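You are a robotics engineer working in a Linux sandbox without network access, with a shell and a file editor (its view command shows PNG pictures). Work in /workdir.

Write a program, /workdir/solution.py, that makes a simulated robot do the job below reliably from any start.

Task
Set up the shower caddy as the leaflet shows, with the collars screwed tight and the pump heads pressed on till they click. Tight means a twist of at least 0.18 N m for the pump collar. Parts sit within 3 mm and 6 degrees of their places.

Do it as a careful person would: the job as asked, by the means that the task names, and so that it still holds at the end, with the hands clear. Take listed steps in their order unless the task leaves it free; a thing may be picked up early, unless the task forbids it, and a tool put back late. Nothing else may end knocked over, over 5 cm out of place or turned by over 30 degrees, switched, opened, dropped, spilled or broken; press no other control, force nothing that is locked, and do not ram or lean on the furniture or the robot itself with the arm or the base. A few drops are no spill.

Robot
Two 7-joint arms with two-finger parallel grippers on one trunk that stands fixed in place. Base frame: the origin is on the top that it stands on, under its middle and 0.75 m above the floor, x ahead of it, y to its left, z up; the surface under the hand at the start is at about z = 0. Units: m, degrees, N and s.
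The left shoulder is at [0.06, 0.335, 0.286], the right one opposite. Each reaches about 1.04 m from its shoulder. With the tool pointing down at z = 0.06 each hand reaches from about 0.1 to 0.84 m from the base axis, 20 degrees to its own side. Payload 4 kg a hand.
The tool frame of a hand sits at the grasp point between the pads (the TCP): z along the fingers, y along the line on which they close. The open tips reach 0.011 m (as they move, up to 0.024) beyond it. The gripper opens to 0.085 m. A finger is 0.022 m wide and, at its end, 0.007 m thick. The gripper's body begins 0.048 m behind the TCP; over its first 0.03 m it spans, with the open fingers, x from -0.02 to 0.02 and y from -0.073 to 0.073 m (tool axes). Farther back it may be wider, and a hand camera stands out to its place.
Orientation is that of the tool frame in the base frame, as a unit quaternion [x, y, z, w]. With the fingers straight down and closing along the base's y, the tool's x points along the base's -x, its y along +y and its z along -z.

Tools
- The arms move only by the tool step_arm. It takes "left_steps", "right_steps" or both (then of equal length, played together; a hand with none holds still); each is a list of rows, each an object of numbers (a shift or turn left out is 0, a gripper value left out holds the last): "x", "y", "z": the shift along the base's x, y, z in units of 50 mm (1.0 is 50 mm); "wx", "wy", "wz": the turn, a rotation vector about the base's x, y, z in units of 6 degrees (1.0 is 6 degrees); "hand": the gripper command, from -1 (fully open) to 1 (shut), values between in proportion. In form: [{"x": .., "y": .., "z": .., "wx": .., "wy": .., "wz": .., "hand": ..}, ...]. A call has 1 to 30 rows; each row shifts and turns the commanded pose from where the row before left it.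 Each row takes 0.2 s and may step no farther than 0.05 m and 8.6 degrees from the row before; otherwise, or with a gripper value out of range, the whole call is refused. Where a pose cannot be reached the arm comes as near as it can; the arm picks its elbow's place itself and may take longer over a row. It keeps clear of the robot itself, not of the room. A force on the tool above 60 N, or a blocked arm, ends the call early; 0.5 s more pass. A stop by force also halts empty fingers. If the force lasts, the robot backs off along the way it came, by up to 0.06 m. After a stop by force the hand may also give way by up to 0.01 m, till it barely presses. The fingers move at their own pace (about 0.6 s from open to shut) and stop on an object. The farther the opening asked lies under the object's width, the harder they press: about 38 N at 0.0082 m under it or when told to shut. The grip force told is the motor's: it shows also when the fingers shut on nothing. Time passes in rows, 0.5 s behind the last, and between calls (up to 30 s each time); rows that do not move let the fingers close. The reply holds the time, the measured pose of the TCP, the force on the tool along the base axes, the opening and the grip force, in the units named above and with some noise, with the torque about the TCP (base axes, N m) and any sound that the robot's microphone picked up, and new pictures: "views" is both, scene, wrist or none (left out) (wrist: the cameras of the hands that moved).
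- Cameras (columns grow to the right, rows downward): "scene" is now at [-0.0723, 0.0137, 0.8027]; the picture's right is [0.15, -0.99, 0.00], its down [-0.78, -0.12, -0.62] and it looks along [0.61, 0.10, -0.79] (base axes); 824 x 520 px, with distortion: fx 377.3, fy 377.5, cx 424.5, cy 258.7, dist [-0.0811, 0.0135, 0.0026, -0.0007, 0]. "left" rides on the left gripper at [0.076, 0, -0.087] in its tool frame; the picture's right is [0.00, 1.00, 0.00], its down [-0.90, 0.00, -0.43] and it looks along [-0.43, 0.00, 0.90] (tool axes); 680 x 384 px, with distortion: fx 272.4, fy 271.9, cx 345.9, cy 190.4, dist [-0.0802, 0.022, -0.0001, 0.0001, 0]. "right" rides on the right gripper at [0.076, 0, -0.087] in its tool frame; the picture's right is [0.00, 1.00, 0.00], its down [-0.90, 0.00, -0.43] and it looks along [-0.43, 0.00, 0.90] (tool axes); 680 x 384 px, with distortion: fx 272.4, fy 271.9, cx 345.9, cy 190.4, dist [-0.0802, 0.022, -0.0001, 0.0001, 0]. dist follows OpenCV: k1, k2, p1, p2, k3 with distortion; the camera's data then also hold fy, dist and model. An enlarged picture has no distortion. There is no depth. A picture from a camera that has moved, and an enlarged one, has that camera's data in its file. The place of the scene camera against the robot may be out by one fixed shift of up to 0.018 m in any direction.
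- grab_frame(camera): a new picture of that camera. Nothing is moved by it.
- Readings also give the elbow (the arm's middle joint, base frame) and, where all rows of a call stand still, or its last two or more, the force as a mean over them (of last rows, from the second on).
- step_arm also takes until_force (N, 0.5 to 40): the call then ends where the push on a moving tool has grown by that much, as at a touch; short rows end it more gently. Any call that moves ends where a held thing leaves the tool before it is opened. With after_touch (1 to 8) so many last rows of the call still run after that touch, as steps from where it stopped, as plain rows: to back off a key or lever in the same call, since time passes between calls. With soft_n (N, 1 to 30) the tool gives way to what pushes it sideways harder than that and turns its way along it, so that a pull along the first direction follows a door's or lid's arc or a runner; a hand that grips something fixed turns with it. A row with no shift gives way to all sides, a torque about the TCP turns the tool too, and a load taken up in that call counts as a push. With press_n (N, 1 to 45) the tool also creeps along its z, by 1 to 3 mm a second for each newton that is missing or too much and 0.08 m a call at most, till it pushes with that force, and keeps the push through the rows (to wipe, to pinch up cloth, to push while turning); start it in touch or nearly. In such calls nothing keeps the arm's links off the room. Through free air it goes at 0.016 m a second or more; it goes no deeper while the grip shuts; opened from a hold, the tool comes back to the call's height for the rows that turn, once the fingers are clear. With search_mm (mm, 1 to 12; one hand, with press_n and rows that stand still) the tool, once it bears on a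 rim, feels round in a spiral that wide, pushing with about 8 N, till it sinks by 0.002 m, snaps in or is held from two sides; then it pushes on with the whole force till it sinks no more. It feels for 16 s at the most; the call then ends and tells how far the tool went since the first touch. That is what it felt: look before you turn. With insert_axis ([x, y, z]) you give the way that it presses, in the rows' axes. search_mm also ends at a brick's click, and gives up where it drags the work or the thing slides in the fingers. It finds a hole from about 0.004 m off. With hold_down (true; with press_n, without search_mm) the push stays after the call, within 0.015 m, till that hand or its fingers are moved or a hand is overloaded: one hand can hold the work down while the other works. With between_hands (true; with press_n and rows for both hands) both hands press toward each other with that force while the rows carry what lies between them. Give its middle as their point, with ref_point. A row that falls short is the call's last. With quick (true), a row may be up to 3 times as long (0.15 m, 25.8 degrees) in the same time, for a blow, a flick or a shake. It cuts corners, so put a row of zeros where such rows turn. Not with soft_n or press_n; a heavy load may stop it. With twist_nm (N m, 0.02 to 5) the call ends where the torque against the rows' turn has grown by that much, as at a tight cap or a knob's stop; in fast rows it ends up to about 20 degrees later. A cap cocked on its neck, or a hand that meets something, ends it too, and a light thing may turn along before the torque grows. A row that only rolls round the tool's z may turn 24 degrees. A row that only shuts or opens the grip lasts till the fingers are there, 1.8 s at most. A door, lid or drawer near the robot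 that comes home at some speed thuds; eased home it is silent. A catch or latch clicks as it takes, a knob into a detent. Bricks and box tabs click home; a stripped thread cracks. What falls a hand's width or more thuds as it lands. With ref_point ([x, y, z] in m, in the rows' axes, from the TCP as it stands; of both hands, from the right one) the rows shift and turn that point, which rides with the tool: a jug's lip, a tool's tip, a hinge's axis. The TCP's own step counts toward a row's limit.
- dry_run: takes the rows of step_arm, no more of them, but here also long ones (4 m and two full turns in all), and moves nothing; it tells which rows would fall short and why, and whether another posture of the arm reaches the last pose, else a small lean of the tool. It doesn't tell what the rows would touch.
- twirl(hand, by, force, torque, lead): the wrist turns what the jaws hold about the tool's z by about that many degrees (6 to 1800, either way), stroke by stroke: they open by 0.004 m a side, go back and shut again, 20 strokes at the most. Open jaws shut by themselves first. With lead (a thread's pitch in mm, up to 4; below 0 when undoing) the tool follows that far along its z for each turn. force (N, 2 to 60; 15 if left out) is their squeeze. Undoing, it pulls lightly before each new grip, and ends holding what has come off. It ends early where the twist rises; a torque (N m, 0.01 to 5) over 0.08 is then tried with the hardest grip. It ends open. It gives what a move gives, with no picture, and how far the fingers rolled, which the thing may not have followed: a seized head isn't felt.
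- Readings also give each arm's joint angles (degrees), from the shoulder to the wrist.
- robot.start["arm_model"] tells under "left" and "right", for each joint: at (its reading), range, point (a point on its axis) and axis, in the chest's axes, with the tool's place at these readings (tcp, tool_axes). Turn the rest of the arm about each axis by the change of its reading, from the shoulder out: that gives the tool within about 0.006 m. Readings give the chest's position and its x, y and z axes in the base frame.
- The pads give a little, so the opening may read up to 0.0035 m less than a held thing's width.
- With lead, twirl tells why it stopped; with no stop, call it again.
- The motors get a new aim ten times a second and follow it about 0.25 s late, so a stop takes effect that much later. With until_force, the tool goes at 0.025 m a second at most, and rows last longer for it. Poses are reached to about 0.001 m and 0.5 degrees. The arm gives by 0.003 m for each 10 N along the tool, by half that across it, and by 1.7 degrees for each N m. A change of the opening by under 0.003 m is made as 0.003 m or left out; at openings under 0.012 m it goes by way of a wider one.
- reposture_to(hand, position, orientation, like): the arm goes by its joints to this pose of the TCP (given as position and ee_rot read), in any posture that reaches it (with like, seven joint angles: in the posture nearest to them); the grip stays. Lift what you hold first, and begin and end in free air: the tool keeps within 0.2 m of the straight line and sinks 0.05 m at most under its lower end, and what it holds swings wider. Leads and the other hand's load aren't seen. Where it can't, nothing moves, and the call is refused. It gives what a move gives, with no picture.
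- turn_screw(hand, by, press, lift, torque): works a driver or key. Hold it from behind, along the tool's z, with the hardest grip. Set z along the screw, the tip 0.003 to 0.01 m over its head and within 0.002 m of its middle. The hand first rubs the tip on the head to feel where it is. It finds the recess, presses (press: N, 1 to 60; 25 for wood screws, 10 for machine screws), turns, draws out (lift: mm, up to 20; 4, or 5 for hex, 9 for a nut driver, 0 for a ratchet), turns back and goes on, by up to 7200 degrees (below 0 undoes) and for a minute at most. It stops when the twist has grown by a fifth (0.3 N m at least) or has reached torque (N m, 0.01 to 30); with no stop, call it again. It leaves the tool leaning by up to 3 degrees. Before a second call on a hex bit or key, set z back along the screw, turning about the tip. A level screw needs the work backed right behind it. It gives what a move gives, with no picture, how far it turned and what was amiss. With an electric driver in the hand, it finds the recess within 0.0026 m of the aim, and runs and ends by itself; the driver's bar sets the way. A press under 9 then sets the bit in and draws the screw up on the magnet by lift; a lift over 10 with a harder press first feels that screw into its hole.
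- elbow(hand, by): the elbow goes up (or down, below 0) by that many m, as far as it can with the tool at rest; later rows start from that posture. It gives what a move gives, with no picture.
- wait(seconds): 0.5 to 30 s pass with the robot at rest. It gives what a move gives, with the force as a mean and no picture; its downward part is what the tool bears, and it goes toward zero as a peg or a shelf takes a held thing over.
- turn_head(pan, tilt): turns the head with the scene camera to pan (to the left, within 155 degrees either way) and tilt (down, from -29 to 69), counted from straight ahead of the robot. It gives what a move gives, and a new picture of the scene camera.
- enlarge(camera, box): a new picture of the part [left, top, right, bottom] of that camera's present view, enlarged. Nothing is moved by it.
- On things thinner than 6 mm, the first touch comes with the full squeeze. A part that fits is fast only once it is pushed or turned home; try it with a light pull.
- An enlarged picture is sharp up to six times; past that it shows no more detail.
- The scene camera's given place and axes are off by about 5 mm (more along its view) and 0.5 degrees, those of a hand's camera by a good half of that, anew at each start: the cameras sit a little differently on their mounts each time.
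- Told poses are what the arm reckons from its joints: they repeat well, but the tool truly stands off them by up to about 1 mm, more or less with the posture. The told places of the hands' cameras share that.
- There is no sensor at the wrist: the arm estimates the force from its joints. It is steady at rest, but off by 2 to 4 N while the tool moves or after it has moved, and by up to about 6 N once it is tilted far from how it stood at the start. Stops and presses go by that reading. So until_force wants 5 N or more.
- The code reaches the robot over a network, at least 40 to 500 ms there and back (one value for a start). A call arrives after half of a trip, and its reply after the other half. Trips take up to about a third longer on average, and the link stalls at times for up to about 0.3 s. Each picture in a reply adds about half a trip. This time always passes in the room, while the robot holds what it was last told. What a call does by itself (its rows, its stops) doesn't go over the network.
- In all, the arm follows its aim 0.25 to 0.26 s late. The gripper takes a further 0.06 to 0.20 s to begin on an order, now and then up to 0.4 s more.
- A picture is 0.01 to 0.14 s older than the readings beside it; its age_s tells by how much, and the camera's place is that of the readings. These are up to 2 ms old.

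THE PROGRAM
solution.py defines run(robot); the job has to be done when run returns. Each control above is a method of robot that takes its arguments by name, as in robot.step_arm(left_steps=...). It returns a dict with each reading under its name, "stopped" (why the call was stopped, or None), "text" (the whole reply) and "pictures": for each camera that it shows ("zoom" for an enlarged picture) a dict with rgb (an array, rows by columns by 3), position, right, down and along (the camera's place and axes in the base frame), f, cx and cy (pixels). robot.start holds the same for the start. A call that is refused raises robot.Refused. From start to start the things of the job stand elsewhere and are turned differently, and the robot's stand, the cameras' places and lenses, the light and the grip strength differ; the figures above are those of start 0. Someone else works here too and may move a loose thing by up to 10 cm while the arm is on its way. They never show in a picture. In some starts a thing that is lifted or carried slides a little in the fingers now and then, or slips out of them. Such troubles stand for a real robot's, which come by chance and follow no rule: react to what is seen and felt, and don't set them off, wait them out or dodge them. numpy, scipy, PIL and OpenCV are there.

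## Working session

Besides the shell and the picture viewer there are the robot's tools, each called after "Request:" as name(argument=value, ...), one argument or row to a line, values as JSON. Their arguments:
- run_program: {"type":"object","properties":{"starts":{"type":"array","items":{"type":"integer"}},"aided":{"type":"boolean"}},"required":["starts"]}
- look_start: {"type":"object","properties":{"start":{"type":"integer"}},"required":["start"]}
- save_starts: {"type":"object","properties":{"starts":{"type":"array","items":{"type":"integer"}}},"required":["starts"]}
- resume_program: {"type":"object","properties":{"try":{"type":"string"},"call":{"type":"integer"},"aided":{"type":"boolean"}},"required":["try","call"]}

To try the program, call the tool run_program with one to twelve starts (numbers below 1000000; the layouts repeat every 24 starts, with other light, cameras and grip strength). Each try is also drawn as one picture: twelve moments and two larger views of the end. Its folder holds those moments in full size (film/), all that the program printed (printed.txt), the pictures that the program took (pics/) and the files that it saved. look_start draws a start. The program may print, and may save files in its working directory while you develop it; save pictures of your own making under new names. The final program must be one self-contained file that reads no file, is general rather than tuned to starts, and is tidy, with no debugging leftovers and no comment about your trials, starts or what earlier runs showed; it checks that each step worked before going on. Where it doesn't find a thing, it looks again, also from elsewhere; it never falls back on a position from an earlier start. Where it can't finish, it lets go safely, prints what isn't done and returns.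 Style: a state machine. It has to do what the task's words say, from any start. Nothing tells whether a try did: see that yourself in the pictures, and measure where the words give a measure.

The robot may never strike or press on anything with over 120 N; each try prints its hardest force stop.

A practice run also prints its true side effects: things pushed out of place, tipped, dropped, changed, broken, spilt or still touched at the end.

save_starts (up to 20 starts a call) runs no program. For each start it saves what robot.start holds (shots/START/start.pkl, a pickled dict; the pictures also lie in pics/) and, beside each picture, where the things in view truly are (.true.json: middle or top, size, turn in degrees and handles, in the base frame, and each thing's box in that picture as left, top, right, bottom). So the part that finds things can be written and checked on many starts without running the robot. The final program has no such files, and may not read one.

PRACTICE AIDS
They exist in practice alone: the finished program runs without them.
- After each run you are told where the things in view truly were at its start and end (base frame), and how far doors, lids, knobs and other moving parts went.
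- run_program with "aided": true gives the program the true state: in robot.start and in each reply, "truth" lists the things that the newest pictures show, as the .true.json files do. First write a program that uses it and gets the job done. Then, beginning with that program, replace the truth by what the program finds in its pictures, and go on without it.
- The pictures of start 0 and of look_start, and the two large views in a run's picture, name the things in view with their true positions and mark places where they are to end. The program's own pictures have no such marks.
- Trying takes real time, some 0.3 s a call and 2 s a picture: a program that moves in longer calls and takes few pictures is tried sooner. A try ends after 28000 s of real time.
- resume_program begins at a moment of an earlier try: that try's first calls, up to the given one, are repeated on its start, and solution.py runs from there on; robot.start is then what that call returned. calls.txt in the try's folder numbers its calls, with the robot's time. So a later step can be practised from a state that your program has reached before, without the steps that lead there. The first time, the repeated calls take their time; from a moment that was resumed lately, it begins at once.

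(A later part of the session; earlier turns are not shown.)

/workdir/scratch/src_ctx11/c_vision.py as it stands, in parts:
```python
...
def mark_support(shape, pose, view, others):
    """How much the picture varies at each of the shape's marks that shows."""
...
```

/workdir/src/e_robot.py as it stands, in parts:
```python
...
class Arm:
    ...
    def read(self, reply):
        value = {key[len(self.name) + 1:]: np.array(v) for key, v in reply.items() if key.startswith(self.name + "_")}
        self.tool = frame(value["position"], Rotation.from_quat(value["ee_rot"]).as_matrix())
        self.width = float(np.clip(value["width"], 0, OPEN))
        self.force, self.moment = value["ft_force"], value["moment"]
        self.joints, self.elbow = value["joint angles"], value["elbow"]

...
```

```bash
cd /workdir && cat src/d_search.py
```

```text
# ------------------------------------------------------------ finding things

BACKGROUND = frozenset(("table", "wood", "floor", "other"))
RANDOM = np.random.default_rng(0)
SURE = 0.42  # the edge support from which a finding is believed
UPSET = 6  # the odds from which a part is believed to be the other way up
UPRIGHT = np.eye(3)[None]
ON_ANY_FACE = np.array([np.eye(3), turn(X, 90), turn(X, -90), turn(Y, 90), turn(Y, -90), turn(X, 180)])


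@dataclass(eq=False)
class Thing:
    name: str
    shape: Shape
    rests: np.ndarray = None  # the few ways in which a fixture can stand; a part may lie anyhow
    pose: np.ndarray = None
    sure: bool = False
    last: np.ndarray = None  # its pose when it was lost

    def lose(self):
        self.last, self.pose, self.sure = self.pose, None, False

    @property
    def solids(self):
        return self.shape.solids.moved(self.pose)

    @property
    def middle(self):
        return apply(self.pose, self.shape.middle)


def solids_of(things):
    return sum((thing.solids for thing in things if thing.pose is not None), Solids())


def thinned(rows, count):
    return rows[RANDOM.permutation(len(rows))[:count]].astype(np.float32)


class Surroundings:
    """The known things as they bear on the search for one more."""

    def __init__(self, shape, others):
        self.doubt = 0.1 if "wood" in shape.colours else 0.5  # how much another part's colour speaks against
        self.solids = solids_of(others)
        self.alike = solids_of(t for t in others if t.shape.colours & shape.colours).grown(2 * MM)
        self.boards = solids_of(t for t in others if "wood" in t.shape.colours)

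    def heights(self, points):
        """Height of the table, or of the level thing, under each point."""
        level = self.solids.only(self.solids.poses[:, 2, 2] > 0.999)
        tops = level.poses[:, 2, 3:] + level.halves[:, 2:]
        over = (level.grown(Z).distances(points) < 0) & (tops < points[:, 2] + 0.01)
        return (over * tops).max(0, initial=0)

    def awkwardness(self, hulls):
        """How far each set of hull points floats in the air or sinks into table and boards."""
        points = hulls.reshape(-1, 3)
        gap, sunk = (np.minimum(solids.near(points, 0.01).distances(points).min(0, initial=1), points[:, 2])
                     .reshape(len(hulls), -1).min(1) for solids in (self.solids, self.boards))
        return np.clip(gap - 2 * MM, 0, 0.02) + np.maximum(-sunk - 1.5 * MM, 0)


class Patch:
    """A square cut of one view round a place, holding what speaks for a shape at two levels of blur."""
    SIZE = 128

    def __init__(self, view, shape, around, middle, radius):
        along, distance = unit(middle - view.eye), norm(middle - view.eye)
        right = unit(np.cross(view.pose[:3, 1], along))
        pose = frame(view.eye, np.c_[right, np.cross(along, right), along])
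        self.back, self.focal = inverse(pose), self.SIZE / 2 * distance / radius
        ticks = (np.arange(self.SIZE) + 0.5 - self.SIZE / 2) / self.focal
        rays = np.stack([*np.meshgrid(ticks, ticks), np.ones((self.SIZE,) * 2)], -1)
        points = apply(pose, rays * distance)
        pixels, depths = view.project(points)
        inside = view.contains(pixels) & (depths > 0.5 * distance)
        coarse = points[::2, ::2].reshape(-1, 3)

        def first_hit(solids):
            apart = norm(np.cross(solids.poses[:, :3, 3] - view.eye, along)) - norm(solids.halves)
            hits = solids.only(apart < 2 * radius).entries(view.eye, coarse).min(0, initial=9)
            return np.kron(hits.reshape(self.SIZE // 2, -1), np.ones((2, 2))) * distance

        def cut(image):
            width = 2 * int(view.focal[0] / self.focal / 2 + 0.3) + 1
            return sample(cv2.blur(image, (width, width)) if width > 1 else image, pixels).astype(np.float32)

        depth = np.where(inside, first_hit(around.solids + view.robot) + 4 * MM, 0)
        depth[[0, -1]] = depth[:, [0, -1]] = 0
        colour = cut(view.chance(shape.colours))
        ground = cut(view.chance(BACKGROUND - shape.colours))
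        region = colour - ground - around.doubt * (1 - colour - ground)
        explained = first_hit(around.alike) < 8 * distance
        region = np.minimum(region, np.where(explained, -0.1, 1))
        layers = np.dstack([np.log(cut(view.rgb) + 25), 0.4 * colour])
        layers = cv2.GaussianBlur(layers, (0, 0), 0.6)
        gx, gy = (cv2.Sobel(layers, -1, *order) / 8 for order in ((1, 0), (0, 1)))
        grain = np.dstack([(gx * gx - gy * gy).sum(2), (2 * gx * gy).sum(2)])
        grain *= (np.where(explained, 0.3, 1) / (norm(grain) + 0.06 ** 2)).astype(np.float32)[..., None]
        self.depth = depth.astype(np.float32).ravel()
        self.regions = [cv2.GaussianBlur(region, (0, 0), s).astype(np.float32).ravel() for s in (2.5, 0.8)]
        self.grains = [(cv2.GaussianBlur(grain, (0, 0), s) * gain).reshape(-1, 2).T.copy()
                       for s, gain in ((3, 1.5), (1, 1))]
        self.share = (depth > distance - radius)[32:96, 32:96].mean()

    def look_up(self, x, y, z):
        """Index of each point's pixel and whether the point shows there."""
        scale = np.float32(self.focal) / np.maximum(z, 0.01)
        column, row = (np.clip(c * scale + self.SIZE / 2, 0, self.SIZE - 1).astype(np.int32) for c in (x, y))
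        index = row * self.SIZE + column
        return index, z < self.depth[index]

    def tally(self, poses, skin, edges, level):
        """For each pose: colour evidence, area in view, edge evidence and edges in view."""
        local = (self.back @ poses).astype(np.float32)
        rows, origin = np.moveaxis(local[:, :3, :3], 1, 0), local[:, :3, 3].T[..., None]
        eye = inverse(local)[:, :3, 3].astype(np.float32)

        def lean(points, normals):
            return eye @ normals.T - (points * normals).sum(1)

        x, y, z = rows @ skin[:, :3].T + origin
        index, shows = self.look_up(x, y, z)
        area = np.maximum(lean(skin[:, :3], skin[:, 3:6]), 0) / np.sqrt(x * x + y * y + z * z) * skin[:, 6]
        area *= shows / np.maximum(area.sum(1, keepdims=True), skin[:, 6].sum() / 4)
        colour = (area * self.regions[level][index]).sum(1)
        barrel = ~edges[:, 6:9].any(1)
        points = edges[:, :3] + 0.75 * edges[:, 12:13] * (edges[:, 6:9] + edges[:, 9:12])
        x, y, z = rows @ points.T + origin
        tx, ty = rows[:2] @ edges[:, 3:6].T
        length = np.sqrt(tx * tx + ty * ty) + 1e-6
        tx, ty, swell = tx / length, ty / length, edges[:, 12] * barrel
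        index, shows = self.look_up(x - swell * ty, y + swell * tx, z - 2 * swell)
        seen = shows * length * (barrel | (lean(points, edges[:, 6:9]) > 0) | (lean(points, edges[:, 9:12]) > 0))
        even, odd = self.grains[level]
        edge = (seen * (even[index] * (ty * ty - tx * tx) - odd[index] * 2 * tx * ty)).sum(1)
        whole = 0.55 * len(edges)
        return np.array([colour, area.sum(1), edge / whole, seen.sum(1) / whole])


@dataclass
class Finding:
    pose: np.ndarray
    score: float
    colour: float  # from -1 to 1: how well the colour fits where the thing shows
    edge: float  # from 0 to 1: how well its edges show
    seen: float  # in how many whole views it shows
    support: float = 0.0  # from 0 to 1: how well the edges fit at full resolution

    @property
    def merit(self):
        return max(self.score, 0.2) * self.support * (1 if self.colour > -0.2 else 0.1)

    @property
    def plausible(self):
        """Whether it is worth a closer look."""
        return self.support > (0.2 if self.colour > 0 else SURE + 0.1) and self.colour > -0.2

    @property
    def fits(self):
        """Whether it bears out a thing that was expected there."""
        return self.support > (0.33 if self.colour > 0.1 else SURE) and self.colour > -0.33


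def best_views(views, around, middle, radius, count=4):
    """The few views that show a place largest and least hidden, from different sides."""
    probes = middle + 0.5 * radius * np.vstack([np.eye(3), -np.eye(3)[:2]])
    worth = np.zeros(len(views))
    for i, view in enumerate(views):
        shown = view.contains(view.project(probes)[0])
        if shown.any():
            shown &= ~(around.solids + view.robot).hide(view.eye, probes + 0.7 * radius * unit(view.eye - middle))
            worth[i] = shown.mean() ** 2 * min(view.focal[0] * radius / norm(view.eye - middle), 50)
    sights, chosen = np.array([view.eye for view in views]) - middle, []
    while len(chosen) < count and worth.max() > 0:
        chosen.append(worth.argmax())
        worth *= np.minimum(0.1 + angle_between(sights, sights[chosen[-1]]) / 30, 1)
        worth[chosen] = 0
    return [views[i] for i in chosen]


class Search:
    """Hill climbing over many guesses of one thing's pose near a place."""
    ROUNDS = ((50, 10, 0.16, 0), (24, 16, 0.1, 0), (14, 24, 0.07, 0), (10, 32, 0.04, 1), (6, 40, 0.025, 1),
              (3, 50, 0.012, 1))  # guesses kept, tries for each, step size, level of sharpness

    def __init__(self, thing, views, around, middle, spread):
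        self.thing, self.shape, self.around = thing, thing.shape, around
        self.middle, self.spread = middle, spread
        self.views = best_views(views, around, middle, self.shape.radius)
        patches = (Patch(view, self.shape, around, middle, 1.15 * self.shape.radius + 1.5 * spread)
                   for view in self.views)
        self.patches = [patch for patch in patches if patch.share > 0.1]
        self.skin, self.edges = thinned(self.shape.skin, 150), thinned(self.shape.edges, 260)
        self.hull = self.shape.hull[ConvexHull(self.shape.hull).vertices]

    def tally(self, poses, level):
        return sum((patch.tally(poses, self.skin, self.edges, level) for patch in self.patches),
                   np.zeros((4, len(poses))))

    def scores(self, poses, level):
        colour, _, edge, _ = self.tally(poses, level)
        score = (self.shape.trust * colour + 1.5 * edge) / max(len(self.patches), 1) ** 0.5
        if self.thing.rests is None:
            score += 0.12 * poses[:, 2, 2] - self.around.awkwardness(apply(poses, self.hull)) / 0.02
        return score

    def guesses(self, count):
        if self.thing.rests is None:
            rests = ON_ANY_FACE[np.maximum(RANDOM.integers(-4, 6, count), 0)]
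            tilts = RANDOM.normal(size=(count, 3)) * RANDOM.choice([0, 0, 0.2, 0.2, 0.5], (count, 1))
            rests = rotation_of(tilts) @ rests
        else:
            rests = self.thing.rests[RANDOM.integers(len(self.thing.rests), size=count)]
        poses = frame(rotation=turn(Z, RANDOM.uniform(0, 360, count)) @ rests)
        middles = self.middle + RANDOM.normal(size=(count, 3)) * self.spread / 2
        poses[:, :3, 3] = middles - spin(poses, self.shape.middle)
        floor = 0
        if self.thing.rests is None:
            floor = self.around.heights(middles) * RANDOM.choice([0, 1, 1], count)
            aloft = self.middle[2] - self.shape.radius > 0.012 or len(self.around.solids.near(self.middle[None], 0.02))
            lowest = apply(poses, self.hull)[..., 2].min(1)
            floor = np.where(aloft & (RANDOM.random(count) < 0.3), np.maximum(lowest, 0), floor)
            poses[:, 2, 3] += floor - lowest
        else:
            poses[:, 2, 3] -= apply(poses, self.hull)[..., 2].min(1) - self.hull[:, 2].min()
        return poses

    def varied(self, poses, tries, size):
        steps = RANDOM.normal(size=(len(poses), tries, 6)) * size * RANDOM.uniform(0.3, 1.3, (len(poses), tries, 1))
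        steps[:, 0] = 0
        steps[..., :3] *= 0.7 * self.shape.radius
        if self.thing.rests is None:
            steps[:, ::2, 2:5] = 0
        else:
            steps[..., 2:5] = 0
        centre = frame(self.shape.middle)
        return nudged((poses @ centre)[:, None], steps) @ inverse(centre)

    def best(self, known=()):
        poses = np.concatenate([self.guesses(1500), np.reshape(known, (-1, 4, 4))])
        scores = self.scores(poses, 0)
        scores[1500:] = np.inf
        body = frame(self.shape.solids.poses[0, :3, 3])
        flips = body @ frame(rotation=turn(np.eye(3), np.full(3, 180))) @ inverse(body)
        for keep, tries, size, level in self.ROUNDS:
            poses = poses[np.argsort(-scores)[:keep]]
            if keep == 10:
                poses = np.concatenate([poses, poses[0] @ flips[0 if self.thing.rests is None else 2:]])
            tried = self.varied(poses, tries, size)
            scores = self.scores(tried.reshape(-1, 4, 4), level).reshape(-1, tries)
            poses, scores = tried[np.arange(len(tried)), scores.argmax(1)], scores.max(1)
        return self.judge(poses[scores.argmax()])

    def judge(self, pose):
        colour, area, edge, edges = self.tally(pose[None], 1)[:, 0]
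        return Finding(pose, self.scores(pose[None], 1)[0], colour / (area + 0.05), edge / (edges + 0.05), area)

    def laid_flat(self, pose):
        """The pose set down on its nearest face, if it is close to that."""
        up = np.round(pose[2, :3])
        if angle_between(up, pose[2, :3]) > 9:
            return None
        body = frame(self.shape.middle)
        flat = nudged(pose @ body, np.r_[0, 0, 0, np.cross(pose[:3, :3] @ up, Z)]) @ inverse(body)
        hull = apply(flat, self.hull)
        drop = hull[:, 2].min() - self.around.heights(hull.mean(0)[None])[0]
        flat = shifted(flat, -drop * Z)
        return flat if abs(drop) < 5 * MM and self.around.awkwardness(apply(flat, self.hull)[None]) == 0 else None

    def fitted(self, pose, level):
        """Fit the edges at full resolution and judge the outcome; level keeps height and tilt."""
        size, solids = max(self.shape.radius / 0.06, 1), self.around.solids
        doubt = (4 * size, 4 * size, 0.002, 0.001, 0.001, 6) if level else (4 * size, 4 * size, 3 * size, 6, 6, 8)
        reaches = size * np.array([4, 2.5, 1.5, 1.2])
        finding = self.judge(refine(self.shape, pose, self.views, solids, doubt, reaches, axes=np.eye(3)))
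        finding.support, _ = edge_support(self.shape, finding.pose, self.views, solids, 0.6 * size)
        return finding

    def polished(self, pose):
        if self.thing.rests is not None:
            return self.fitted(pose, pose[2, 2] > 0.99)
        finding = self.fitted(pose, False)
        if upset_odds(self.shape, finding.pose, self.views, self.around.solids) > UPSET * finding.pose[2, 2]:
            finding = self.fitted(finding.pose @ self.shape.upset, False)
        flat = self.laid_flat(finding.pose)
        flat = flat is not None and self.fitted(flat, True)
        return flat if flat and flat.support > 0.8 * finding.support else finding


class Table:
    """The outline of the table top, from a picture that shows it whole."""

    def __init__(self, view):
        mask = cv2.morphologyEx((view.chance(["table"]) > 0.6).astype(np.uint8), cv2.MORPH_OPEN, np.ones((7, 7)))
        patches = cv2.findContours(mask, cv2.RETR_EXTERNAL, cv2.CHAIN_APPROX_SIMPLE)[0]
        largest = max(map(cv2.contourArea, patches))
        rays = view.rays(np.vstack([p[:, 0] for p in patches if cv2.contourArea(p) > 0.03 * largest]).astype(float))
        rays = rays[rays[:, 2] < -0.2]
        self.sides = ConvexHull((view.eye - rays * view.eye[2] / rays[:, 2:])[:, :2]).equations

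    def inset(self, points):
        """How far each point lies inside the outline."""
        return -(points[..., :2] @ self.sides[:, :2].T + self.sides[:, 2]).max(-1)


def nowhere(points):
    return np.zeros(len(points), bool)


def unchanged(before, after, hiders):
    """A test of points for whether two pictures of one resting camera show them alike."""
    logs = [np.log(cv2.GaussianBlur(view.rgb.astype(np.float32), (0, 0), 1) + 15) for view in (before, after)]
    change = cv2.dilate(np.abs(logs[0] - logs[1]).max(2), np.ones((5, 5)))
    hiders = hiders + before.robot + after.robot

    def test(points):
        x, y = np.clip(after.project(points)[0], 0, after.size - 1).astype(int).T
        still = change[y, x] < 0.1
        still[still] = ~hiders.hide(after.eye, (points + 0.015 * unit(after.eye - points))[still])
        return still
    return test


def likely_places(thing, views, around, table, count, barred):
    """Places where the views agree on the thing's colour and no known thing explains it."""
    shape = thing.shape
    size = np.sqrt(shape.skin[:, 6].sum() / 4) * MM
    step = np.clip(size / 4, 0.006, 0.02)
    heights = [shape.middle[2]] if thing.rests is not None else np.arange(0.012, 0.03 + shape.radius, 0.018)
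    grid = np.stack(np.meshgrid(np.arange(0.05, 1.1, step), np.arange(-0.85, 0.75, step), heights), -1).reshape(-1, 3)
    grid = grid[table.inset(grid) > (-0.04 if thing.rests is None else 0.03)]
    if thing.rests is None:
        tops = np.concatenate([around.heights(some + Z) for some in np.array_split(grid, len(grid) // 4000 + 1)])
        grid = np.vstack([grid, (grid + tops[:, None] * Z)[tops > 0.015]])
    evidence, inside = np.zeros((2, len(views), len(grid)), np.float32)
    for i, view in enumerate(views):
        pixels, depths = view.project(grid)
        inside[i] = shown = view.contains(pixels)
        if shown.any():
            width = int(np.clip(0.6 * size * view.focal[0] / np.median(depths[shown]), 2, 150))
            x, y = pixels[shown].astype(int).T
            evidence[i, shown] = cv2.blur(view.chance(shape.colours), (width, width))[y, x]
    keep = ((evidence - 0.25) * inside).max(0) > 0
    keep &= evidence.sum(0) > 0.12 * inside.sum(0)
    for some in np.array_split(np.flatnonzero(keep), keep.sum() // 1000 + 1):
        keep[some] = ~barred(grid[some])
    grid, evidence, inside = grid[keep], evidence[:, keep], inside[:, keep] > 0
    votes = np.zeros(len(grid))
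    for view, seen, shown in zip(views, evidence, inside):
        for some in np.array_split(np.flatnonzero(shown), shown.sum() // 1000 + 1):
            some = some[np.isinf(around.alike.entries(view.eye, grid[some]).min(0, initial=np.inf))]
            some = some[~(around.solids + view.robot).hide(view.eye, grid[some])]
            votes[some] += seen[some] - 0.2
    places = []
    while len(places) < count and votes.max(initial=0) > 0.1:
        places.append(grid[votes.argmax()])
        votes[norm(grid - places[-1]) < np.clip(0.8 * shape.radius, 0.025, 0.09)] = 0
    return places


def find(thing, views, others, table, count, barred=nowhere, guesses=()):
    """The best finding of the thing near the guessed poses or anywhere else that is not barred, or None."""
    around, middle = Surroundings(thing.shape, others), thing.shape.middle
    spread = max(0.25 * thing.shape.radius, 0.008)
    searches = (Search(thing, views, around, place, spread)
                for place in likely_places(thing, views, around, table, count, barred))
    rough = sorted(((search.best(), search) for search in searches), key=lambda pair: -pair[0].score)
    findings = [search.polished(finding.pose) for finding, search in rough[:3]
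                if finding.score >= rough[0][0].score * 0.6]
    findings += [Search(thing, views, around, apply(pose, middle), spread).polished(pose) for pose in guesses]
    return max((finding for finding in findings if not barred(apply(finding.pose, middle)[None])[0]),
               key=lambda finding: finding.merit, default=None)
```

```bash
cd /workdir && sed -n 95,284p src/c_vision.py
```

```text
    def box_round(self, points):
        """The part of the picture that shows the points, no smaller than is sharp when enlarged; else the whole."""
        pixels, _ = self.project(points)
        low, high = np.maximum(pixels.min(0), 0), np.minimum(pixels.max(0), self.size)
        if (high - low).min() < 4:
            low, high = 0, self.size
        half = np.clip((high - low) / 2 + 3, self.size / 11, self.size / 2)
        middle = np.clip((low + high) / 2, half, self.size - half)
        return np.r_[middle - half, middle + half].astype(int).tolist()

    @functools.lru_cache(maxsize=14)
    def slopes(self, blur):
        """Colour gradients along x and y, as step heights relative to the local brightness."""
        smooth = cv2.GaussianBlur(self.rgb.astype(np.float32), (0, 0), blur)
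        level = cv2.GaussianBlur(smooth.mean(2), (0, 0), 2 + 2 * blur)[..., None] + 30
        gain = np.float32(2.5 * np.hypot(blur, 1) / 8) / level
        return [cv2.Sobel(smooth, -1, *order) * gain for order in ((1, 0), (0, 1))]

    def chances(self):
        """Each colour's chance at each pixel, in 255ths; a clipped channel counts as at least that bright."""
        smooth = cv2.GaussianBlur(self.rgb.astype(np.float32), (0, 0), 0.8)
        red, green, blue = cv2.split(np.log(smooth + 10) - self.camera.table.astype(np.float32))
        light, warm, cool = (red + green + blue) / 3, red - green, blue - green
        clipped = smooth[..., 0] > 248, smooth[..., 1] > 248
        chances = {}
        for name, (share, l, w, c, ll, wl, ww, cl, cw, cc) in COLOURS.items():
            first = (light - l) / ll
            second, third = warm - w - wl * first, cool - c - cl * first
            second = np.where(clipped[0] & (second < 0), 0.2 * second, second) / ww
            third = (np.where(clipped[1] & (third > 0), 0.3 * third, third) - cw * second) / cc
            chances[name] = share / (ll * ww * cc) / np.square(np.square(5 + first ** 2 + second ** 2 + third ** 2))
        total = sum(chances.values())
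        return {name: (255 * chance / total).astype(np.uint8) for name, chance in chances.items()}

    def chance(self, colours):
        return sum(self.chances[name] for name in colours) * np.float32(1 / 255)


def sample(image, pixels):
    """Bilinear values at a 2-D array of pixel places."""
    return cv2.remap(image, pixels.astype(np.float32), None, cv2.INTER_LINEAR, borderMode=cv2.BORDER_REPLICATE)


@dataclass
class Match:
    """Model edge points of one view with the picture's edges across them."""
    points: np.ndarray
    normals: np.ndarray
    offsets: np.ndarray  # candidate places along each normal
    strengths: np.ndarray
    grain: np.ndarray  # how coarse the picture is at each point
    rows: np.ndarray

    def nearest(self, moved, width):
        """Offset and support of the most plausible edge, once the points have moved so far."""
        width = np.hypot(width, 0.6 * self.grain)[:, None]
        support = self.strengths * np.exp(-0.5 * ((self.offsets - moved[:, None]) / width) ** 2)
        best = support.argmax(1)[:, None]
        return np.take_along_axis(self.offsets, best, 1)[:, 0], np.take_along_axis(support, best, 1)[:, 0]


def match_edges(view, shape, pose, others, reach):
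    """Search the picture across each visible model edge, up to reach to either side."""
    eye = view.eye
    point, along, out, facing = shape.contour(pose, eye)
    pixel, depth = view.project(point)
    rows = np.flatnonzero(facing & view.contains(pixel, 4))
    if len(rows):
        own = shape.solids.moved(pose).grown(-0.3 * MM).entries(eye, point[rows]) < 1
        own[shape.edges[rows, 13].astype(int), np.arange(len(rows))] = False
        hiders = others + view.robot
        hiders = hiders.near(np.vstack([eye, point[rows]]), 0)
        rows = rows[~own.any(0) & ~hiders.hide(eye, point[rows])]
    if len(rows) < 4:
        return None
    point, out, pixel = point[rows], out[rows], pixel[rows]
    tangent = unit(view.project(point + 1e-4 * along[rows])[0] - pixel)
    normal = tangent[:, ::-1] * (1, -1)
    scale = ((view.project(point + 1e-4 * out)[0] - pixel) * normal).sum(1) / 1e-4
    normal, scale = normal * np.sign(scale)[:, None], np.abs(scale)
    span = max(reach * np.median(scale), 3.0)
    blur = 0.8 if span < 10 else 1.5 if span < 24 else 2.6
    steps = np.linspace(-span, span, 2 * int(np.ceil(span / (0.6 * blur))) + 1)
    places = pixel[:, None] + steps[:, None] * normal[:, None]
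    gx, gy = (sample(image, places) for image in view.slopes(blur))
    crossing = norm(gx * normal[:, :1, None] + gy * normal[:, 1:, None])
    response = crossing - norm(gx * tangent[:, :1, None] + gy * tangent[:, 1:, None])
    before, here, after = crossing[:, :-2], crossing[:, 1:-1], crossing[:, 2:]
    peak = (here >= before) & (here > after)
    fine = np.where(peak, (before - after) / np.minimum(2 * (before - 2 * here + after), -1e-9), 0)
    height = np.clip(response[:, 1:-1] - 0.02, 0, None) * peak
    strengths = height / (height + 0.06) * (0.5 + 0.5 * height / (height.max(1, keepdims=True) + 1e-6))
    offsets = (steps[1:-1] + fine * (steps[1] - steps[0])) / scale[:, None]
    return Match(point, out, offsets, strengths, np.hypot(1 / scale, view.camera.slop), rows)


def levers(match, origin):
    """How a twist about origin moves the matched points along their normals."""
    return np.c_[match.normals, np.cross(match.points - origin, match.normals)]


def weights(match, support):
    return support / (np.hypot(0.5 * match.grain, 0.25 * MM) ** 2 * 4)


def refine(shape, pose, views, others, doubt, reaches=(6, 3, 1.5), axes=None):
    """Align the model's edges with all views. doubt: deviations (mm, degrees) in the given axes or the pose's."""
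    axes = np.kron(np.eye(2), pose[:3, :3] if axes is None else axes)
    prior = axes @ np.diag(np.r_[np.array(doubt[:3]) * MM, np.radians(doubt[3:])] ** -2) @ axes.T
    anchor, matches = pose, []
    for reach in np.array(reaches) * MM:
        matches = [m for m in (match_edges(v, shape, pose, others, reach) for v in views) if m]
        arms = [levers(m, pose[:3, 3]) for m in matches]
        twist, pull = np.zeros(6), prior @ difference(anchor, pose)
        for width in reach * np.array([0.6, 0.45, 0.3, 0.2, 0.2]):
            stiffness, force = prior.copy(), pull.copy()
            for match, arm in zip(matches, arms):
                offset, support = match.nearest(arm @ twist, width)
                weighted = arm.T * weights(match, support)
                stiffness += weighted @ arm
                force += weighted @ offset
            twist = np.linalg.solve(stiffness, force)
        pose = nudged(pose, twist)
    return pose


def edge_support(shape, pose, views, others, width=0.6):
    """Mean support of the visible model edges, and how many views' worth of them there are."""
    matches = [m for m in (match_edges(v, shape, pose, others, 3 * width * MM) for v in views) if m]
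    support = np.concatenate([[]] + [m.nearest(np.zeros(len(m.rows)), width * MM)[1] for m in matches])
    return support.sum() / (len(support) + 5), len(support) / (0.4 * len(shape.edges))


def mark_support(shape, pose, view, others):
    """How much the picture varies at each of the shape's marks that shows."""
    points, normals = apply(pose, shape.marks[:, :3]), spin(pose, shape.marks[:, 3:])
    pixels, _ = view.project(points)
    shown = view.contains(pixels, 4) & (angle_between(normals, view.eye - points) < 72)
    shown &= ~(others + view.robot).hide(view.eye, points)
    if not shown.any():
        return []
    tangent = view.project(points + MM * pose[:3, 0])[0][shown] - pixels[shown]
    gx, gy = (sample(image, pixels[None, shown])[0] for image in view.slopes(1.5 if norm(tangent).mean() > 4 else 0.8))
    height = norm(gx * unit(tangent)[:, :1] + gy * unit(tangent)[:, 1:])
    return height ** 2 / (height ** 2 + 0.07 ** 2)


def upset_odds(shape, pose, views, others):
    """By how many edge points and marks the pictures favour the thing's being the other way up."""
    def evidence(pose):
        matches = filter(None, (match_edges(view, shape, pose, others, 2.5 * MM) for view in views))
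        supports = [match.nearest(np.zeros(len(match.rows)), 0.8 * MM)[1] for match in matches]
        return (np.concatenate(supports + [mark_support(shape, pose, view, others) for view in views]) - 0.35).sum()
    return evidence(pose @ shape.upset) - evidence(pose)


def calibrate(things, views, others, reaches=(8, 5, 3, 2, 1.5, 1.5)):
    """Fit the cameras' mounts together with (shape, pose) things that lie flat on the table."""
    cameras = list({id(view.camera): view.camera for view in views}.values())
    mounts, poses = [camera.mount for camera in cameras], [pose for _, pose in things]
    count = 6 * (len(poses) + len(mounts))
    flat = np.r_[1, 1, 0.1 * MM, np.radians([0.03, 0.03, 90])]
    loose = [np.repeat([camera.play, np.radians(0.5)], 3) for camera in cameras]
    prior = np.concatenate([flat] * len(poses) + loose) ** -2
    for reach in np.array(reaches) * MM:
        state = np.concatenate([difference(pose, start) for pose, (_, start) in zip(poses, things)]
                               + [difference(mount, np.eye(4)) for mount in mounts])
        terms = []
        for view, (i, (shape, _)) in itertools.product(views, enumerate(things)):
            match = match_edges(view, shape, poses[i], others, reach)
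            if match:
                arm = np.zeros((len(match.rows), count))
                j = len(poses) + [id(m) for m in mounts].index(id(view.camera.mount))
                arm[:, 6 * i:6 * i + 6] = levers(match, poses[i][:3, 3])
                arm[:, 6 * j:6 * j + 6] = -levers(match, view.eye) @ np.kron(np.eye(2), view.told[:3, :3])
                terms.append((match, arm))
        step = np.zeros(count)
        for width in reach * np.array([0.6, 0.45, 0.3, 0.2, 0.2]):
            stiffness, force = np.diag(prior), -prior * state
            for match, arm in terms:
                offset, support = match.nearest(arm @ step, width)
                weighted = arm.T * weights(match, support) * 0.05
                stiffness += weighted @ arm
                force += weighted @ offset
            step = np.linalg.solve(stiffness, force)
        poses = [nudged(pose, twist) for pose, twist in zip(poses, step.reshape(-1, 6))]
        for mount, twist in zip(mounts, step.reshape(-1, 6)[len(poses):]):
            mount[:] = nudged(mount, twist)
    return poses
```

```bash
cd /workdir && python3 - <<'E'
import re
p='src/c_vision.py'; s=open(p).read()
s=s.replace("np.concatenate(supports + [mark_support(shape, pose, view, others) for view in views])","np.concatenate([[], *supports, *(mark_support(shape, pose, view, others) for view in views)])")
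open(p,'w').write(s)
E
cat dev/brief.sh dev/ctx.sh dev/sum.sh; dev/sum.sh 020 | cut -c1-130 | head -190
```

```text
#!/bin/bash
# brief.sh RUN from to : compact story between call numbers
awk -F'[][ ]' -v a=$2 -v b=$3 '$2>=a && $2<=b' /workdir/runs/$1/log.txt | grep -E "${4:-==|DROP|SETBACK|GIVEUP|note|held|STATE (set|drag)}" | sed -e 's/ cpu.*//; s/; the commanded.*//; s/stopped in row/row/; s/ [0-9]*s\]/]/; s/, .insert_axis.: \[0, 0, -1\]//; s/ as the tool got//; s/  */ /g; s/, /,/g; s/ open [0-9./]*//g' | cut -c1-${5:-175}
#!/bin/bash
# ctx.sh RUN pattern before after [width] [nth]
f=/workdir/runs/$1/log.txt; n=$(grep -n -- "$2" $f | sed -n "${6:-1}p" | cut -d: -f1)
sed -n "$((n-$3>0?n-$3:1)),$((n+$4))p" $f | sed -e 's/the commanded pose is now the measured one//; s/stopped in row/row/; s/, .insert_axis.: \[0, 0, -1\]//; s/ as the tool got//; s/  */ /g' | cut -c1-${5:-200}
#!/bin/bash
# dev/sum.sh 016 : setbacks and ends of a batch
for d in $(ls -d /workdir/runs/$1_* | sort -t t -k4 -n); do echo "--- ${d##*/} steps $(grep -c '== ' $d/log.txt) $(tail -1 $d/log.txt) | $(tail -1 $d/printed.txt | cut -c1-60)"; grep -E "SETBACK|Error|REFUSED|THEN|STATE (drag|set_down)" $d/log.txt | cut -c1-${2:-150} | head -${3:-8}; done
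--- 020_start0 steps 32 [1489 3282s] END real 4907 cpu 383 MB 566 | the caddy is set up
[79 179s] STATE drag
[85 196s] SETBACK orange bottle in drag : the right arm was stopped: stopped in row 4 (right hand): the held thing left the tool; 
[94 209s] == orange bottle right cost 3.3 lean 100 w 50 open 0.066/0.062 THEN left cost 3.3 lean 42 w 25 open 0.037/0.041 from [75
[103 238s] SETBACK orange bottle in carry : dropped on purpose
[191 409s] SETBACK orange bottle in find : it is not to be found
[203 433s] SETBACK tube in carry : dropped on purpose
[281 673s] SETBACK collar in carry : dropped on purpose
[382 960s] SETBACK teal plate in carry : dropped on purpose
--- 020_start1 steps 27 [1053 2541s] END real 4205 cpu 285 MB 562 | the caddy is set up
[117 259s] SETBACK tube in carry : dropped on purpose
[152 330s] SETBACK tube in carry : dropped on purpose
[172 367s] SETBACK collar in approach : it is not where it was
[216 542s] SETBACK collar in carry : dropped on purpose
[315 893s] SETBACK head in carry : dropped on purpose
[366 982s] STATE set_down
[370 994s] SETBACK head in set_down : it had to be put down
[394 1039s] SETBACK tube in check : it does not sit in its place
--- 020_start12 steps 13 [764 1494s] STATE take_stock | collar: need at least one array to concatenate
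[51 124s] == teal bottle right cost 3.6 lean 110 w 50 open 0.066/0.062 THEN left cost 3.6 lean 13 w 25 open 0.037/0.041 from [348.
[95 216s] STATE drag
[96 252s] SETBACK orange bottle in drag : there is no way to it
[96 252s] STATE drag
[97 287s] SETBACK orange bottle in drag : there is no way to it
[97 287s] STATE drag
[98 323s] SETBACK orange bottle in drag : there is no way to it
[113 386s] SETBACK orange bottle in carry : dropped on purpose
--- 020_start15 steps 19 [841 1928s] END real 3384 cpu 232 MB 591 | the caddy is set up
[72 166s] SETBACK purple bottle in carry : dropped on purpose
[101 227s] == orange bottle right cost 3.3 lean 110 w 50 open 0.066/0.062 THEN left cost 3.3 lean 42 w 25 open 0.037/0.041 from [7
[139 314s] SETBACK tube in carry : dropped on purpose
[218 556s] SETBACK collar in carry : dropped on purpose
[336 880s] SETBACK collar in find : it is not to be found
[396 1004s] SETBACK teal plate in carry : dropped on purpose
[403 1012s] SETBACK teal plate in take_stock : Traceback (most recent call last):
ValueError: need at least one array to concatenate
--- 020_start17 steps 19 [1033 2065s] END real 3142 cpu 254 MB 544 | the caddy is set up
[72 160s] SETBACK purple bottle in carry : dropped on purpose
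[84 176s] SETBACK purple bottle in align : the right arm was stopped: stopped in row 3 (right hand): the held thing left the tool;
[124 256s] SETBACK tube in carry : dropped on purpose
[209 403s] SETBACK tube in carry : dropped on purpose
[448 856s] SETBACK tube in find : it is not to be found
[568 1080s] SETBACK tube in find : it is not to be found
[627 1295s] STATE set_down
[631 1304s] SETBACK teal plate in set_down : it had to be put down
--- 020_start3 steps 25 [594 1428s] END real 2880 cpu 117 MB 448 | the caddy is set up
[87 208s] SETBACK orange bottle in carry : dropped on purpose
[123 271s] SETBACK tube in carry : dropped on purpose
[159 340s] SETBACK tube in carry : dropped on purpose
[267 709s] SETBACK collar in carry : dropped on purpose
[280 726s] == collar left cost 2.1 lean 180 w 34 open 0.05/0.046 THEN right cost 2.1 lean 0 w 34 open 0.046/0.05 from [684.7, 236.
[328 918s] SETBACK head in carry : dropped on purpose
[393 1041s] == head left cost 4.2 lean 90 w 6 open 0.022/0.018 THEN right cost 4.2 lean 0 w 24 open 0.036/0.04 from [588.3, 368.1,
[449 1159s] SETBACK teal plate in carry : dropped on purpose
--- 020_start5 steps 33 [842 1833s] END real 3246 cpu 377 MB 543 | the caddy is set up
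[71 163s] SETBACK purple bottle in carry : dropped on purpose
[83 182s] SETBACK purple bottle in take_stock : the caddy is not where it was
[119 246s] == purple bottle right cost 2.6 lean 80 w 50 open 0.066/0.062 THEN left cost 2.6 lean 13 w 25 open 0.037/0.041 from [52
[172 354s] SETBACK tube in carry : dropped on purpose
[220 447s] SETBACK tube in carry : dropped on purpose
[240 474s] STATE drag
[246 494s] SETBACK tube in drag : it had to be slid along
[255 507s] STATE drag
--- 020_start7 steps 35 [1010 2354s] END real 4135 cpu 232 MB 569 | the caddy is set up
[136 287s] SETBACK tube in carry : dropped on purpose
[148 300s] STATE drag
[154 320s] SETBACK tube in drag : it had to be slid along
[166 336s] == tube left cost 3.7 lean 130 w 16 open 0.032/0.028 THEN right cost 3.7 lean 25 w 14 open 0.026/0.03 from [434.7, 228.
[200 410s] SETBACK tube in lower : it does not go in
[231 462s] SETBACK collar in approach : it is not where it was
[250 495s] SETBACK collar in carry : dropped on purpose
[316 787s] == collar right cost 7.9 lean 166 w 34 open 0.039/0.046 THEN left cost 7.9 lean 42 w 34 open 0.046/0.05 from [327.1, 49
```

```bash
cd /workdir && grep -nE "SETBACK|GIVEUP|DROP|SOUGHT" runs/020_start7/log.txt | cut -c1-150 | sed -n 1,80p; cat dev/hook.py | head -90
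```

```text
116:[136 287s] DROP tube row 2/14 [440.3, 210.0, 247.0] y-14.4 t0.3
117:[136 287s] SETBACK tube in carry : dropped on purpose
144:[148 300s]   SOUGHT tube True 16s
149:[154 320s] SETBACK tube in drag : it had to be slid along
175:[166 336s]   SOUGHT tube True 16s
203:[200 410s] SETBACK tube in lower : it does not go in
229:[210 424s]   SOUGHT head True 19s
233:[215 432s]   SOUGHT collar True 17s
247:[231 462s] SETBACK collar in approach : it is not where it was
273:[242 476s]   SOUGHT collar True 15s
280:[250 495s] DROP collar row 7/14 [463.7, 91.9, 165.1] y71.1 t0.3
281:[250 495s] SETBACK collar in carry : dropped on purpose
308:[262 509s]   SOUGHT collar True 16s
383:[364 996s] DROP head row 20/37 [448.0, 159.1, 168.7] y134.2 t0.7
384:[364 996s] SETBACK head in carry : dropped on purpose
412:[376 1013s]   SOUGHT head True 18s
472:[449 1188s] SETBACK head in set_down : it had to be put down
499:[459 1203s]   SOUGHT head True 10s
510:[472 1232s] SETBACK head in set_down : it had to be put down
537:[482 1246s]   SOUGHT head True 9s
546:[492 1269s] SETBACK head in set_down : it had to be put down
572:[502 1284s]   SOUGHT head True 10s
582:[514 1305s] SETBACK head in set_down : it had to be put down
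607:[523 1319s]   SOUGHT head True 11s
619:[537 1353s] SETBACK head in set_down : it had to be put down
646:[547 1369s]   SOUGHT head True 11s
655:[557 1396s] SETBACK head in set_down : it had to be put down
680:[566 1411s]   SOUGHT head True 13s
689:[576 1439s] SETBACK head in set_down : it had to be put down
715:[586 1457s]   SOUGHT head True 10s
725:[598 1489s] SETBACK head in set_down : it had to be put down
752:[608 1506s]   SOUGHT head True 10s
761:[618 1530s] SETBACK head in set_down : it had to be put down
762:[618 1530s] GIVEUP head
853:[716 1748s] SETBACK soap in align : it has slid too far in the fingers
898:[776 1875s] SETBACK brush in check : it does not sit in its place
935:[812 1940s]   SOUGHT brush True 77s
942:[822 1956s] SETBACK tube in check : it does not sit in its place
997:[895 2122s]   SOUGHT tube False 200s
1026:[942 2228s]   SOUGHT tube False 128s
1027:[942 2228s] SETBACK tube in find : it is not to be found
1028:[942 2228s] GIVEUP tube
1075:[984 2305s] SETBACK soap in check : it does not sit in its place


# ---- development logging (not part of the final program)
import pickle as _pickle, time as _time, traceback as _tb
_LOG = open('log.txt', 'w'); _REC = []; _ST = dict(n=0, t=0, truth=None, t0=_time.time())
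def _log(*a):
    print(f"[{_ST['n']} {_ST['t']:.0f}s]", *a, file=_LOG, flush=True)
def _p(p):
    return 'None' if p is None else f"{(p[:3,3]*1000).round(1).tolist()} y{heading(p[:3,0]):.1f} t{angle_between(p[:3,2],Z):.1f}"
def _r(v, k=1): return np.round(v, k).tolist()
class _Spy:
    def __init__(s, robot): s._r = robot; s.start = robot.start; s.Refused = robot.Refused
    def __getattr__(s, name):
        f = getattr(s._r, name)
        def call(**k):
            try: r = f(**k)
            except s._r.Refused as e:
                _log('REFUSED', name, e); raise
            _ST['last'] = r; _ST['n'] += 1; _ST['t'] = r.get('t', _ST['t'])
            for pic in r.get('pictures', {}).values(): pic['n'] = _ST['n']
            if r.get('truth'): _ST['truth'] = r['truth']
            extra = [l for l in r['text'].split('\n') if l and not l.startswith(('t:', 'left_', 'right_', 'chest', 'head pan', 'truth', 'left joints allow', 'right joints allow'))] if name not in ('enlarge', 'grab_frame', 'turn_head') else []
            if r.get('stopped') or extra or name in ('elbow', 'reposture_to'):
                h = k.get('hand') or ('left' if 'left_steps' in k else 'right')
                _log('   ', name, h, {a: b for a, b in k.items() if not a.endswith('steps') and a not in ('hand', 'position', 'orientation', 'like')}, '|'.join(extra).replace('the force on the tool changed by as much as was asked; the commanded pose now lies on the row\'s line, as far along', 'FORCE')[:600], 'F', r.get(h + '_ft_force'), 'w', r.get(h + '_width'))
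            return r
        return call
_view_init = View.__init__
def _vi(s, picture, camera, robot=Solids()):
    _view_init(s, picture, camera, robot); s.n = picture.get('n', 0)
    if s.n: _REC.append(('view', s.n, {k: v for k, v in picture.items() if k != 'rgb'}, robot.poses, robot.halves, robot.rounds, camera.mount, camera.table, id(camera), _ST['truth'], camera.slop))
View.__init__ = _vi
def _wrap(cls, name, after):
    f = getattr(cls, name)
    def g(s, *a, **k):
        t = _time.time(); r = f(s, *a, **k); after(s, r, _time.time() - t, *a, **k); return r
    g.__name__ = name; setattr(cls, name, g)
def _truth(thing, pose=None):
    if not _ST['truth'] or thing.pose is None: return ''
    m = apply(thing.pose if pose is None else pose, thing.shape.middle)
    c = [t for t in _ST['truth'] if thing.name.split()[-1] == t['name'].split()[-1] and norm(np.array(t['centre']) - m) < 0.03]
    return f" TRUE{_r((np.array(c[0]['centre']) - m) * 1000)} t{c[0].get('tilt')} y{c[0].get('yaw')}" if c else ''
def _world(w): return [(t.name, None if t.pose is None else t.pose.copy()) for t in w.fixtures + w.parts]
def _sight(w, f, dt, thing, views, *a, **k):
    if 'quiet' in _ST: return _ST['quiet'].append(f)
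    if thing.name == 'caddy' and a[0][0] == 5 and f.support < _ST['near'] + 0.08: return
    _ST['near'] = f.support
    d = difference(f.pose, thing.pose); sol = solids_of(w.others(thing))
    each = '/'.join('%.2f:%.1f' % edge_support(thing.shape, f.pose, [v], sol) for v in views)
    _log(f'  sight {thing.name} #{[v.n for v in views]} d{_r(d[:3]*1000)} r{_r(np.degrees(d[3:]))} p{f.support:.2f} ({each}) c{f.colour:.2f}{"" if f.fits else " UNFIT"}' + _truth(thing, f.pose))
    for v in views: _REC.append(('sight', v.n, thing.name, thing.pose.copy(), f.pose, [(t.name, t.pose.copy()) for t in w.others(thing)], a, k, [v.n for v in views]))
_wrap(World, 'sight', _sight)
_wrap(World, 'note', lambda w, r, dt, part, f: _log(f'  note {part.name}', f and f'{_p(f.pose)} p{f.support:.2f} c{f.colour:.2f} s{f.score:.2f}' + _truth(part)))
_wrap(World, 'look', lambda w, r, dt, m, *a, **k: _log(f'  look {_r(m,2)} #{w.views and w.views[-1].n} eye {w.views and _r(w.views[-1].eye,2)} {dt:.0f}s'))
def _fix(w, r, dt):
    for t in w.fixtures: _log('  fixture', t.name, _p(t.pose), _truth(t))
    for c in [a.camera for a in w.rig.arms] + [w.rig.scene]: d = difference(c.mount, np.eye(4)); _log('  mount', _r(d[:3] * 1000), _r(np.degrees(d[3:]), 2))
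_wrap(World, 'seek', lambda w, r, dt, part, *a: _log(f'  SOUGHT {part.name} {r} {dt:.0f}s'))
_wrap(World, 'survey_fixtures', _fix); _wrap(World, 'survey_parts', _fix)
_wrap(Arm, 'feel', lambda a, r, dt, *x, **k: _log(f'  feel met={r} tool {_p(a.tool)} part {_p(a.load.pose) if a.load else ""} F{_r(a.force)}'))
_wrap(Arm, 'grip', lambda a, r, dt, o: _log(f'  grip {o} w={a.width}'))
_wrap(Arm, 'push_down', lambda a, r, dt, *x, **k: _log(f'  push {x} {k} tool {_p(a.tool)} part {_p(a.load.pose) if a.load else ""} F{_r(a.force)}'))
_sl = World.sight_load
def _sight_load(w, arm, views, *a):
    _ST['quiet'] = []; before = arm.hold.copy(); part = arm.load; p0 = part.pose.copy(); f = _sl(w, arm, views, *a); q = _ST.pop('quiet')
    lo = q[-1]; dl = difference(inverse(arm.tool) @ lo.pose, before); sol = solids_of(w.others(part))
    each = '/'.join('%.2f:%.1f' % edge_support(part.shape, f.pose, [v], sol) for v in views)
    _log(f'  held {part.name} #{[v.n for v in views]} firm p{q[0].support:.2f} loose p{lo.support:.2f} {_r(dl[:3]*1000)} {_r(np.degrees(dl[3:]))} {"SLID" if f is lo else "firm"} ({each})' + _truth(part, f.pose))
    for v in views: _REC.append(('sight', v.n, part.name, p0, f.pose, [(t.name, t.pose.copy()) for t in w.others(part)], (), dict(tool=arm.tool.copy(), width=arm.width), [v.n for v in views]))
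    return f
World.sight_load = _sight_load
def _mv(p):
    return f'{p.arm.name} cost {p.cost:.1f} lean {angle_between(p.take.grip.tool[:3,2],-Z):.0f} w {p.take.grip.width*1000:.0f} open {p.take.opening}/{p.leave.opening if p.leave else "PICKUP"}' + (' THEN ' + _mv(p.then) if p.then else '')
def _state(name):
    f = getattr(Job, name)
    def g(s):
        w = s.world; _ST['job'] = s
        _REC.append(('state', _ST['n'], name, _world(w), [(a.tool, a.joints, a.width) for a in s.rig.arms], w.table and w.table.sides, _ST.setdefault('all', list(s.steps)).index(s.step),
                     dict(sure=[t.sure for t in w.parts], steps=[(t.part and w.parts.index(t.part), t.fast, t.done) for t in _ST['all']], last=[t.last for t in w.parts], mounts=[(c.mount.copy(), c.table) for c in [s.rig.scene] + [a.camera for a in s.rig.arms]],
                          loads=[(a.load and w.parts.index(a.load), a.hold, a.held_width) for a in s.rig.arms])))
        if name not in ('choose', 'find', 'plan', 'approach', 'grasp', 'carry', 'align', 'lower', 'release', 'check'): _log('STATE', name)
        t = _time.process_time()
        try: r = f(s)
        except (Setback, ValueError) as e:
            _log('SETBACK', s.step.kind.name, 'in', name, ':', e if isinstance(e, Setback) else _tb.format_exc()); _pickle.dump(_REC, open('rec.pkl', 'wb')); raise
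        if name == 'plan' and r in (State.APPROACH, State.CARRY):
            _log(f'== {s.part.name} {_mv(s.move)} from {_p(s.part.pose)} cpu {_time.process_time()-t:.0f}s real {_time.time()-_ST["t0"]:.0f}s')
        return r
    g.__name__ = name; setattr(Job, name, g)
for _n in State:
```

```bash
cd /workdir && dev/brief.sh 020_start7 376 520 "==|SETBACK|note|held|STATE|feel|grip" 200 | head -60
```

```text
[376] note head [486.1,102.5,9.6] y118.3 t82.0 p0.64 c0.31 s2.55
[376] == head left cost 0.6 lean 0 w 24 from [518.1,198.5,21.9] y-4.3 t3.4
[382] feel met=False tool [516.1,198.4,51.2] y-4.0 t178.4 part F[-1.3,-0.7,-0.1]
[383] grip 0 w=0.0237
[389] held head #[388,389] firm p0.69 loose p0.70 [-1.0,0.8,0.5] [-1.7,-1.0,0.2] firm (0.70:1.4/0.60:0.9) TRUE[-0.4,-1.1,-0.3] t2 y-38.0
[390] feel met=False tool [393.2,27.4,187.4] y-128.0 t179.8 part [392.4,27.0,158.6] y-128.2 t0.2 F[-0.3,-1.1,-0.8]
[391] feel met=True tool [393.8,27.2,181.3] y-127.5 t179.4 part [392.7,26.6,152.5] y-127.7 t0.5 F[-0.8,0.5,0.2]
[394] grip 0.04 w=0.04
[397] STATE press
[400] feel met=True tool [391.7,26.4,193.2] y-38.0 t180.0 part F[-0.9,-1.2,0.6]
[402] step_arm left {'press_n': 2} row 6 (left hand): the held thing left the tool
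[406] == head left cost 0.3 lean 0 w 24 from [528.8,270.9,22.0] y-2.0 t0.0
[411] feel met=False tool [523.4,272.7,50.7] y-4.0 t179.8 part F[-1.5,-0.7,0.3]
[412] grip 0 w=0.0237
[418] held head #[417,418] firm p0.69 loose p0.73 [-1.7,0.2,-0.2] [-0.0,-0.6,0.1] firm (0.64:1.4/0.70:0.9)
[419] feel met=False tool [451.2,-20.4,187.1] y-128.0 t179.7 part [451.3,-19.7,158.8] y-128.1 t0.1 F[-1.3,0.0,-1.1]
[420] feel met=True tool [451.3,-20.6,181.1] y-128.0 t179.7 part [451.4,-19.9,152.8] y-128.1 t0.1 F[0.0,-0.6,2.1]
[424] grip 0.04 w=0.04
[427] STATE press
[430] feel met=True tool [451.5,-19.3,192.6] y-38.2 t179.9 part F[0.2,-1.6,-0.1]
[432] step_arm left {'press_n': 2} row 6 (left hand): the held thing left the tool
[436] == head left cost 1.0 lean 76 w 6PICKUP from [486.1,102.5,9.6] y118.3 t82.0
[442] feel met=False tool [491.2,130.8,29.3] y-63.3 t170.4 part F[-2.0,-1.9,0.9]
[443] grip 0 w=0.0064
[444] STATE set_down
[447] feel met=True tool [534.3,71.6,32.5] y-5.9 t154.2 part [550.8,50.1,11.6] y179.9 t90.2 F[0.1,-3.2,0.3]
[448] grip 0.022 w=0.022
[449] SETBACK head in set_down : it had to be put down
[449] STATE recover
[449] STATE take_stock
[459] note head [547.2,46.6,9.8] y176.5 t82.4 p0.69 c0.09 s2.08
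[459] == head left cost 1.0 lean 76 w 6PICKUP from [547.2,46.6,9.8] y176.5 t82.4
[465] feel met=False tool [528.6,66.8,30.5] y-6.0 t166.6 part F[0.0,-0.5,0.9]
[466] grip 0 w=0.0064
[467] STATE set_down
[470] feel met=True tool [536.1,71.3,33.6] y-6.8 t151.4 part [550.8,49.7,11.7] y-180.0 t89.9 F[-0.2,-0.1,1.8]
[471] grip 0.022 w=0.022
[472] SETBACK head in set_down : it had to be put down
[472] STATE recover
[472] STATE take_stock
[482] note head [549.8,47.9,9.9] y-179.6 t82.6 p0.67 c0.13 s2.12
[482] == head right cost 1.1 lean 76 w 6PICKUP from [549.8,47.9,9.9] y-179.6 t82.6
[486] feel met=False tool [527.5,67.1,28.0] y-3.1 t170.5 part F[1.6,0.3,-0.6]
[487] grip 0 w=0.0064
[488] STATE set_down
[490] feel met=True tool [527.5,53.7,33.1] y84.1 t154.2 part [549.2,70.0,11.3] y-90.2 t90.1 F[2.4,0.2,1.5]
[491] grip 0.022 w=0.022
[492] SETBACK head in set_down : it had to be put down
[492] STATE recover
[492] STATE take_stock
[502] note head [553.2,67.4,9.4] y-92.0 t81.3 p0.73 c-0.01 s2.00
[504] == head right cost 1.1 lean 90 w 6PICKUP from [553.2,67.4,9.4] y-92.0 t81.3
[508] feel met=False tool [540.8,45.1,28.8] y90.7 t168.8 part F[0.2,0.6,-0.4]
[509] grip 0 w=0.0064
[510] STATE set_down
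[512] feel met=True tool [534.3,53.2,34.1] y90.2 t158.5 part [550.0,70.1,11.2] y-90.0 t89.7 F[1.3,1.7,0.2]
[513] grip 0.022 w=0.022
[514] SETBACK head in set_down : it had to be put down
[514] STATE recover
[514] STATE take_stock
```

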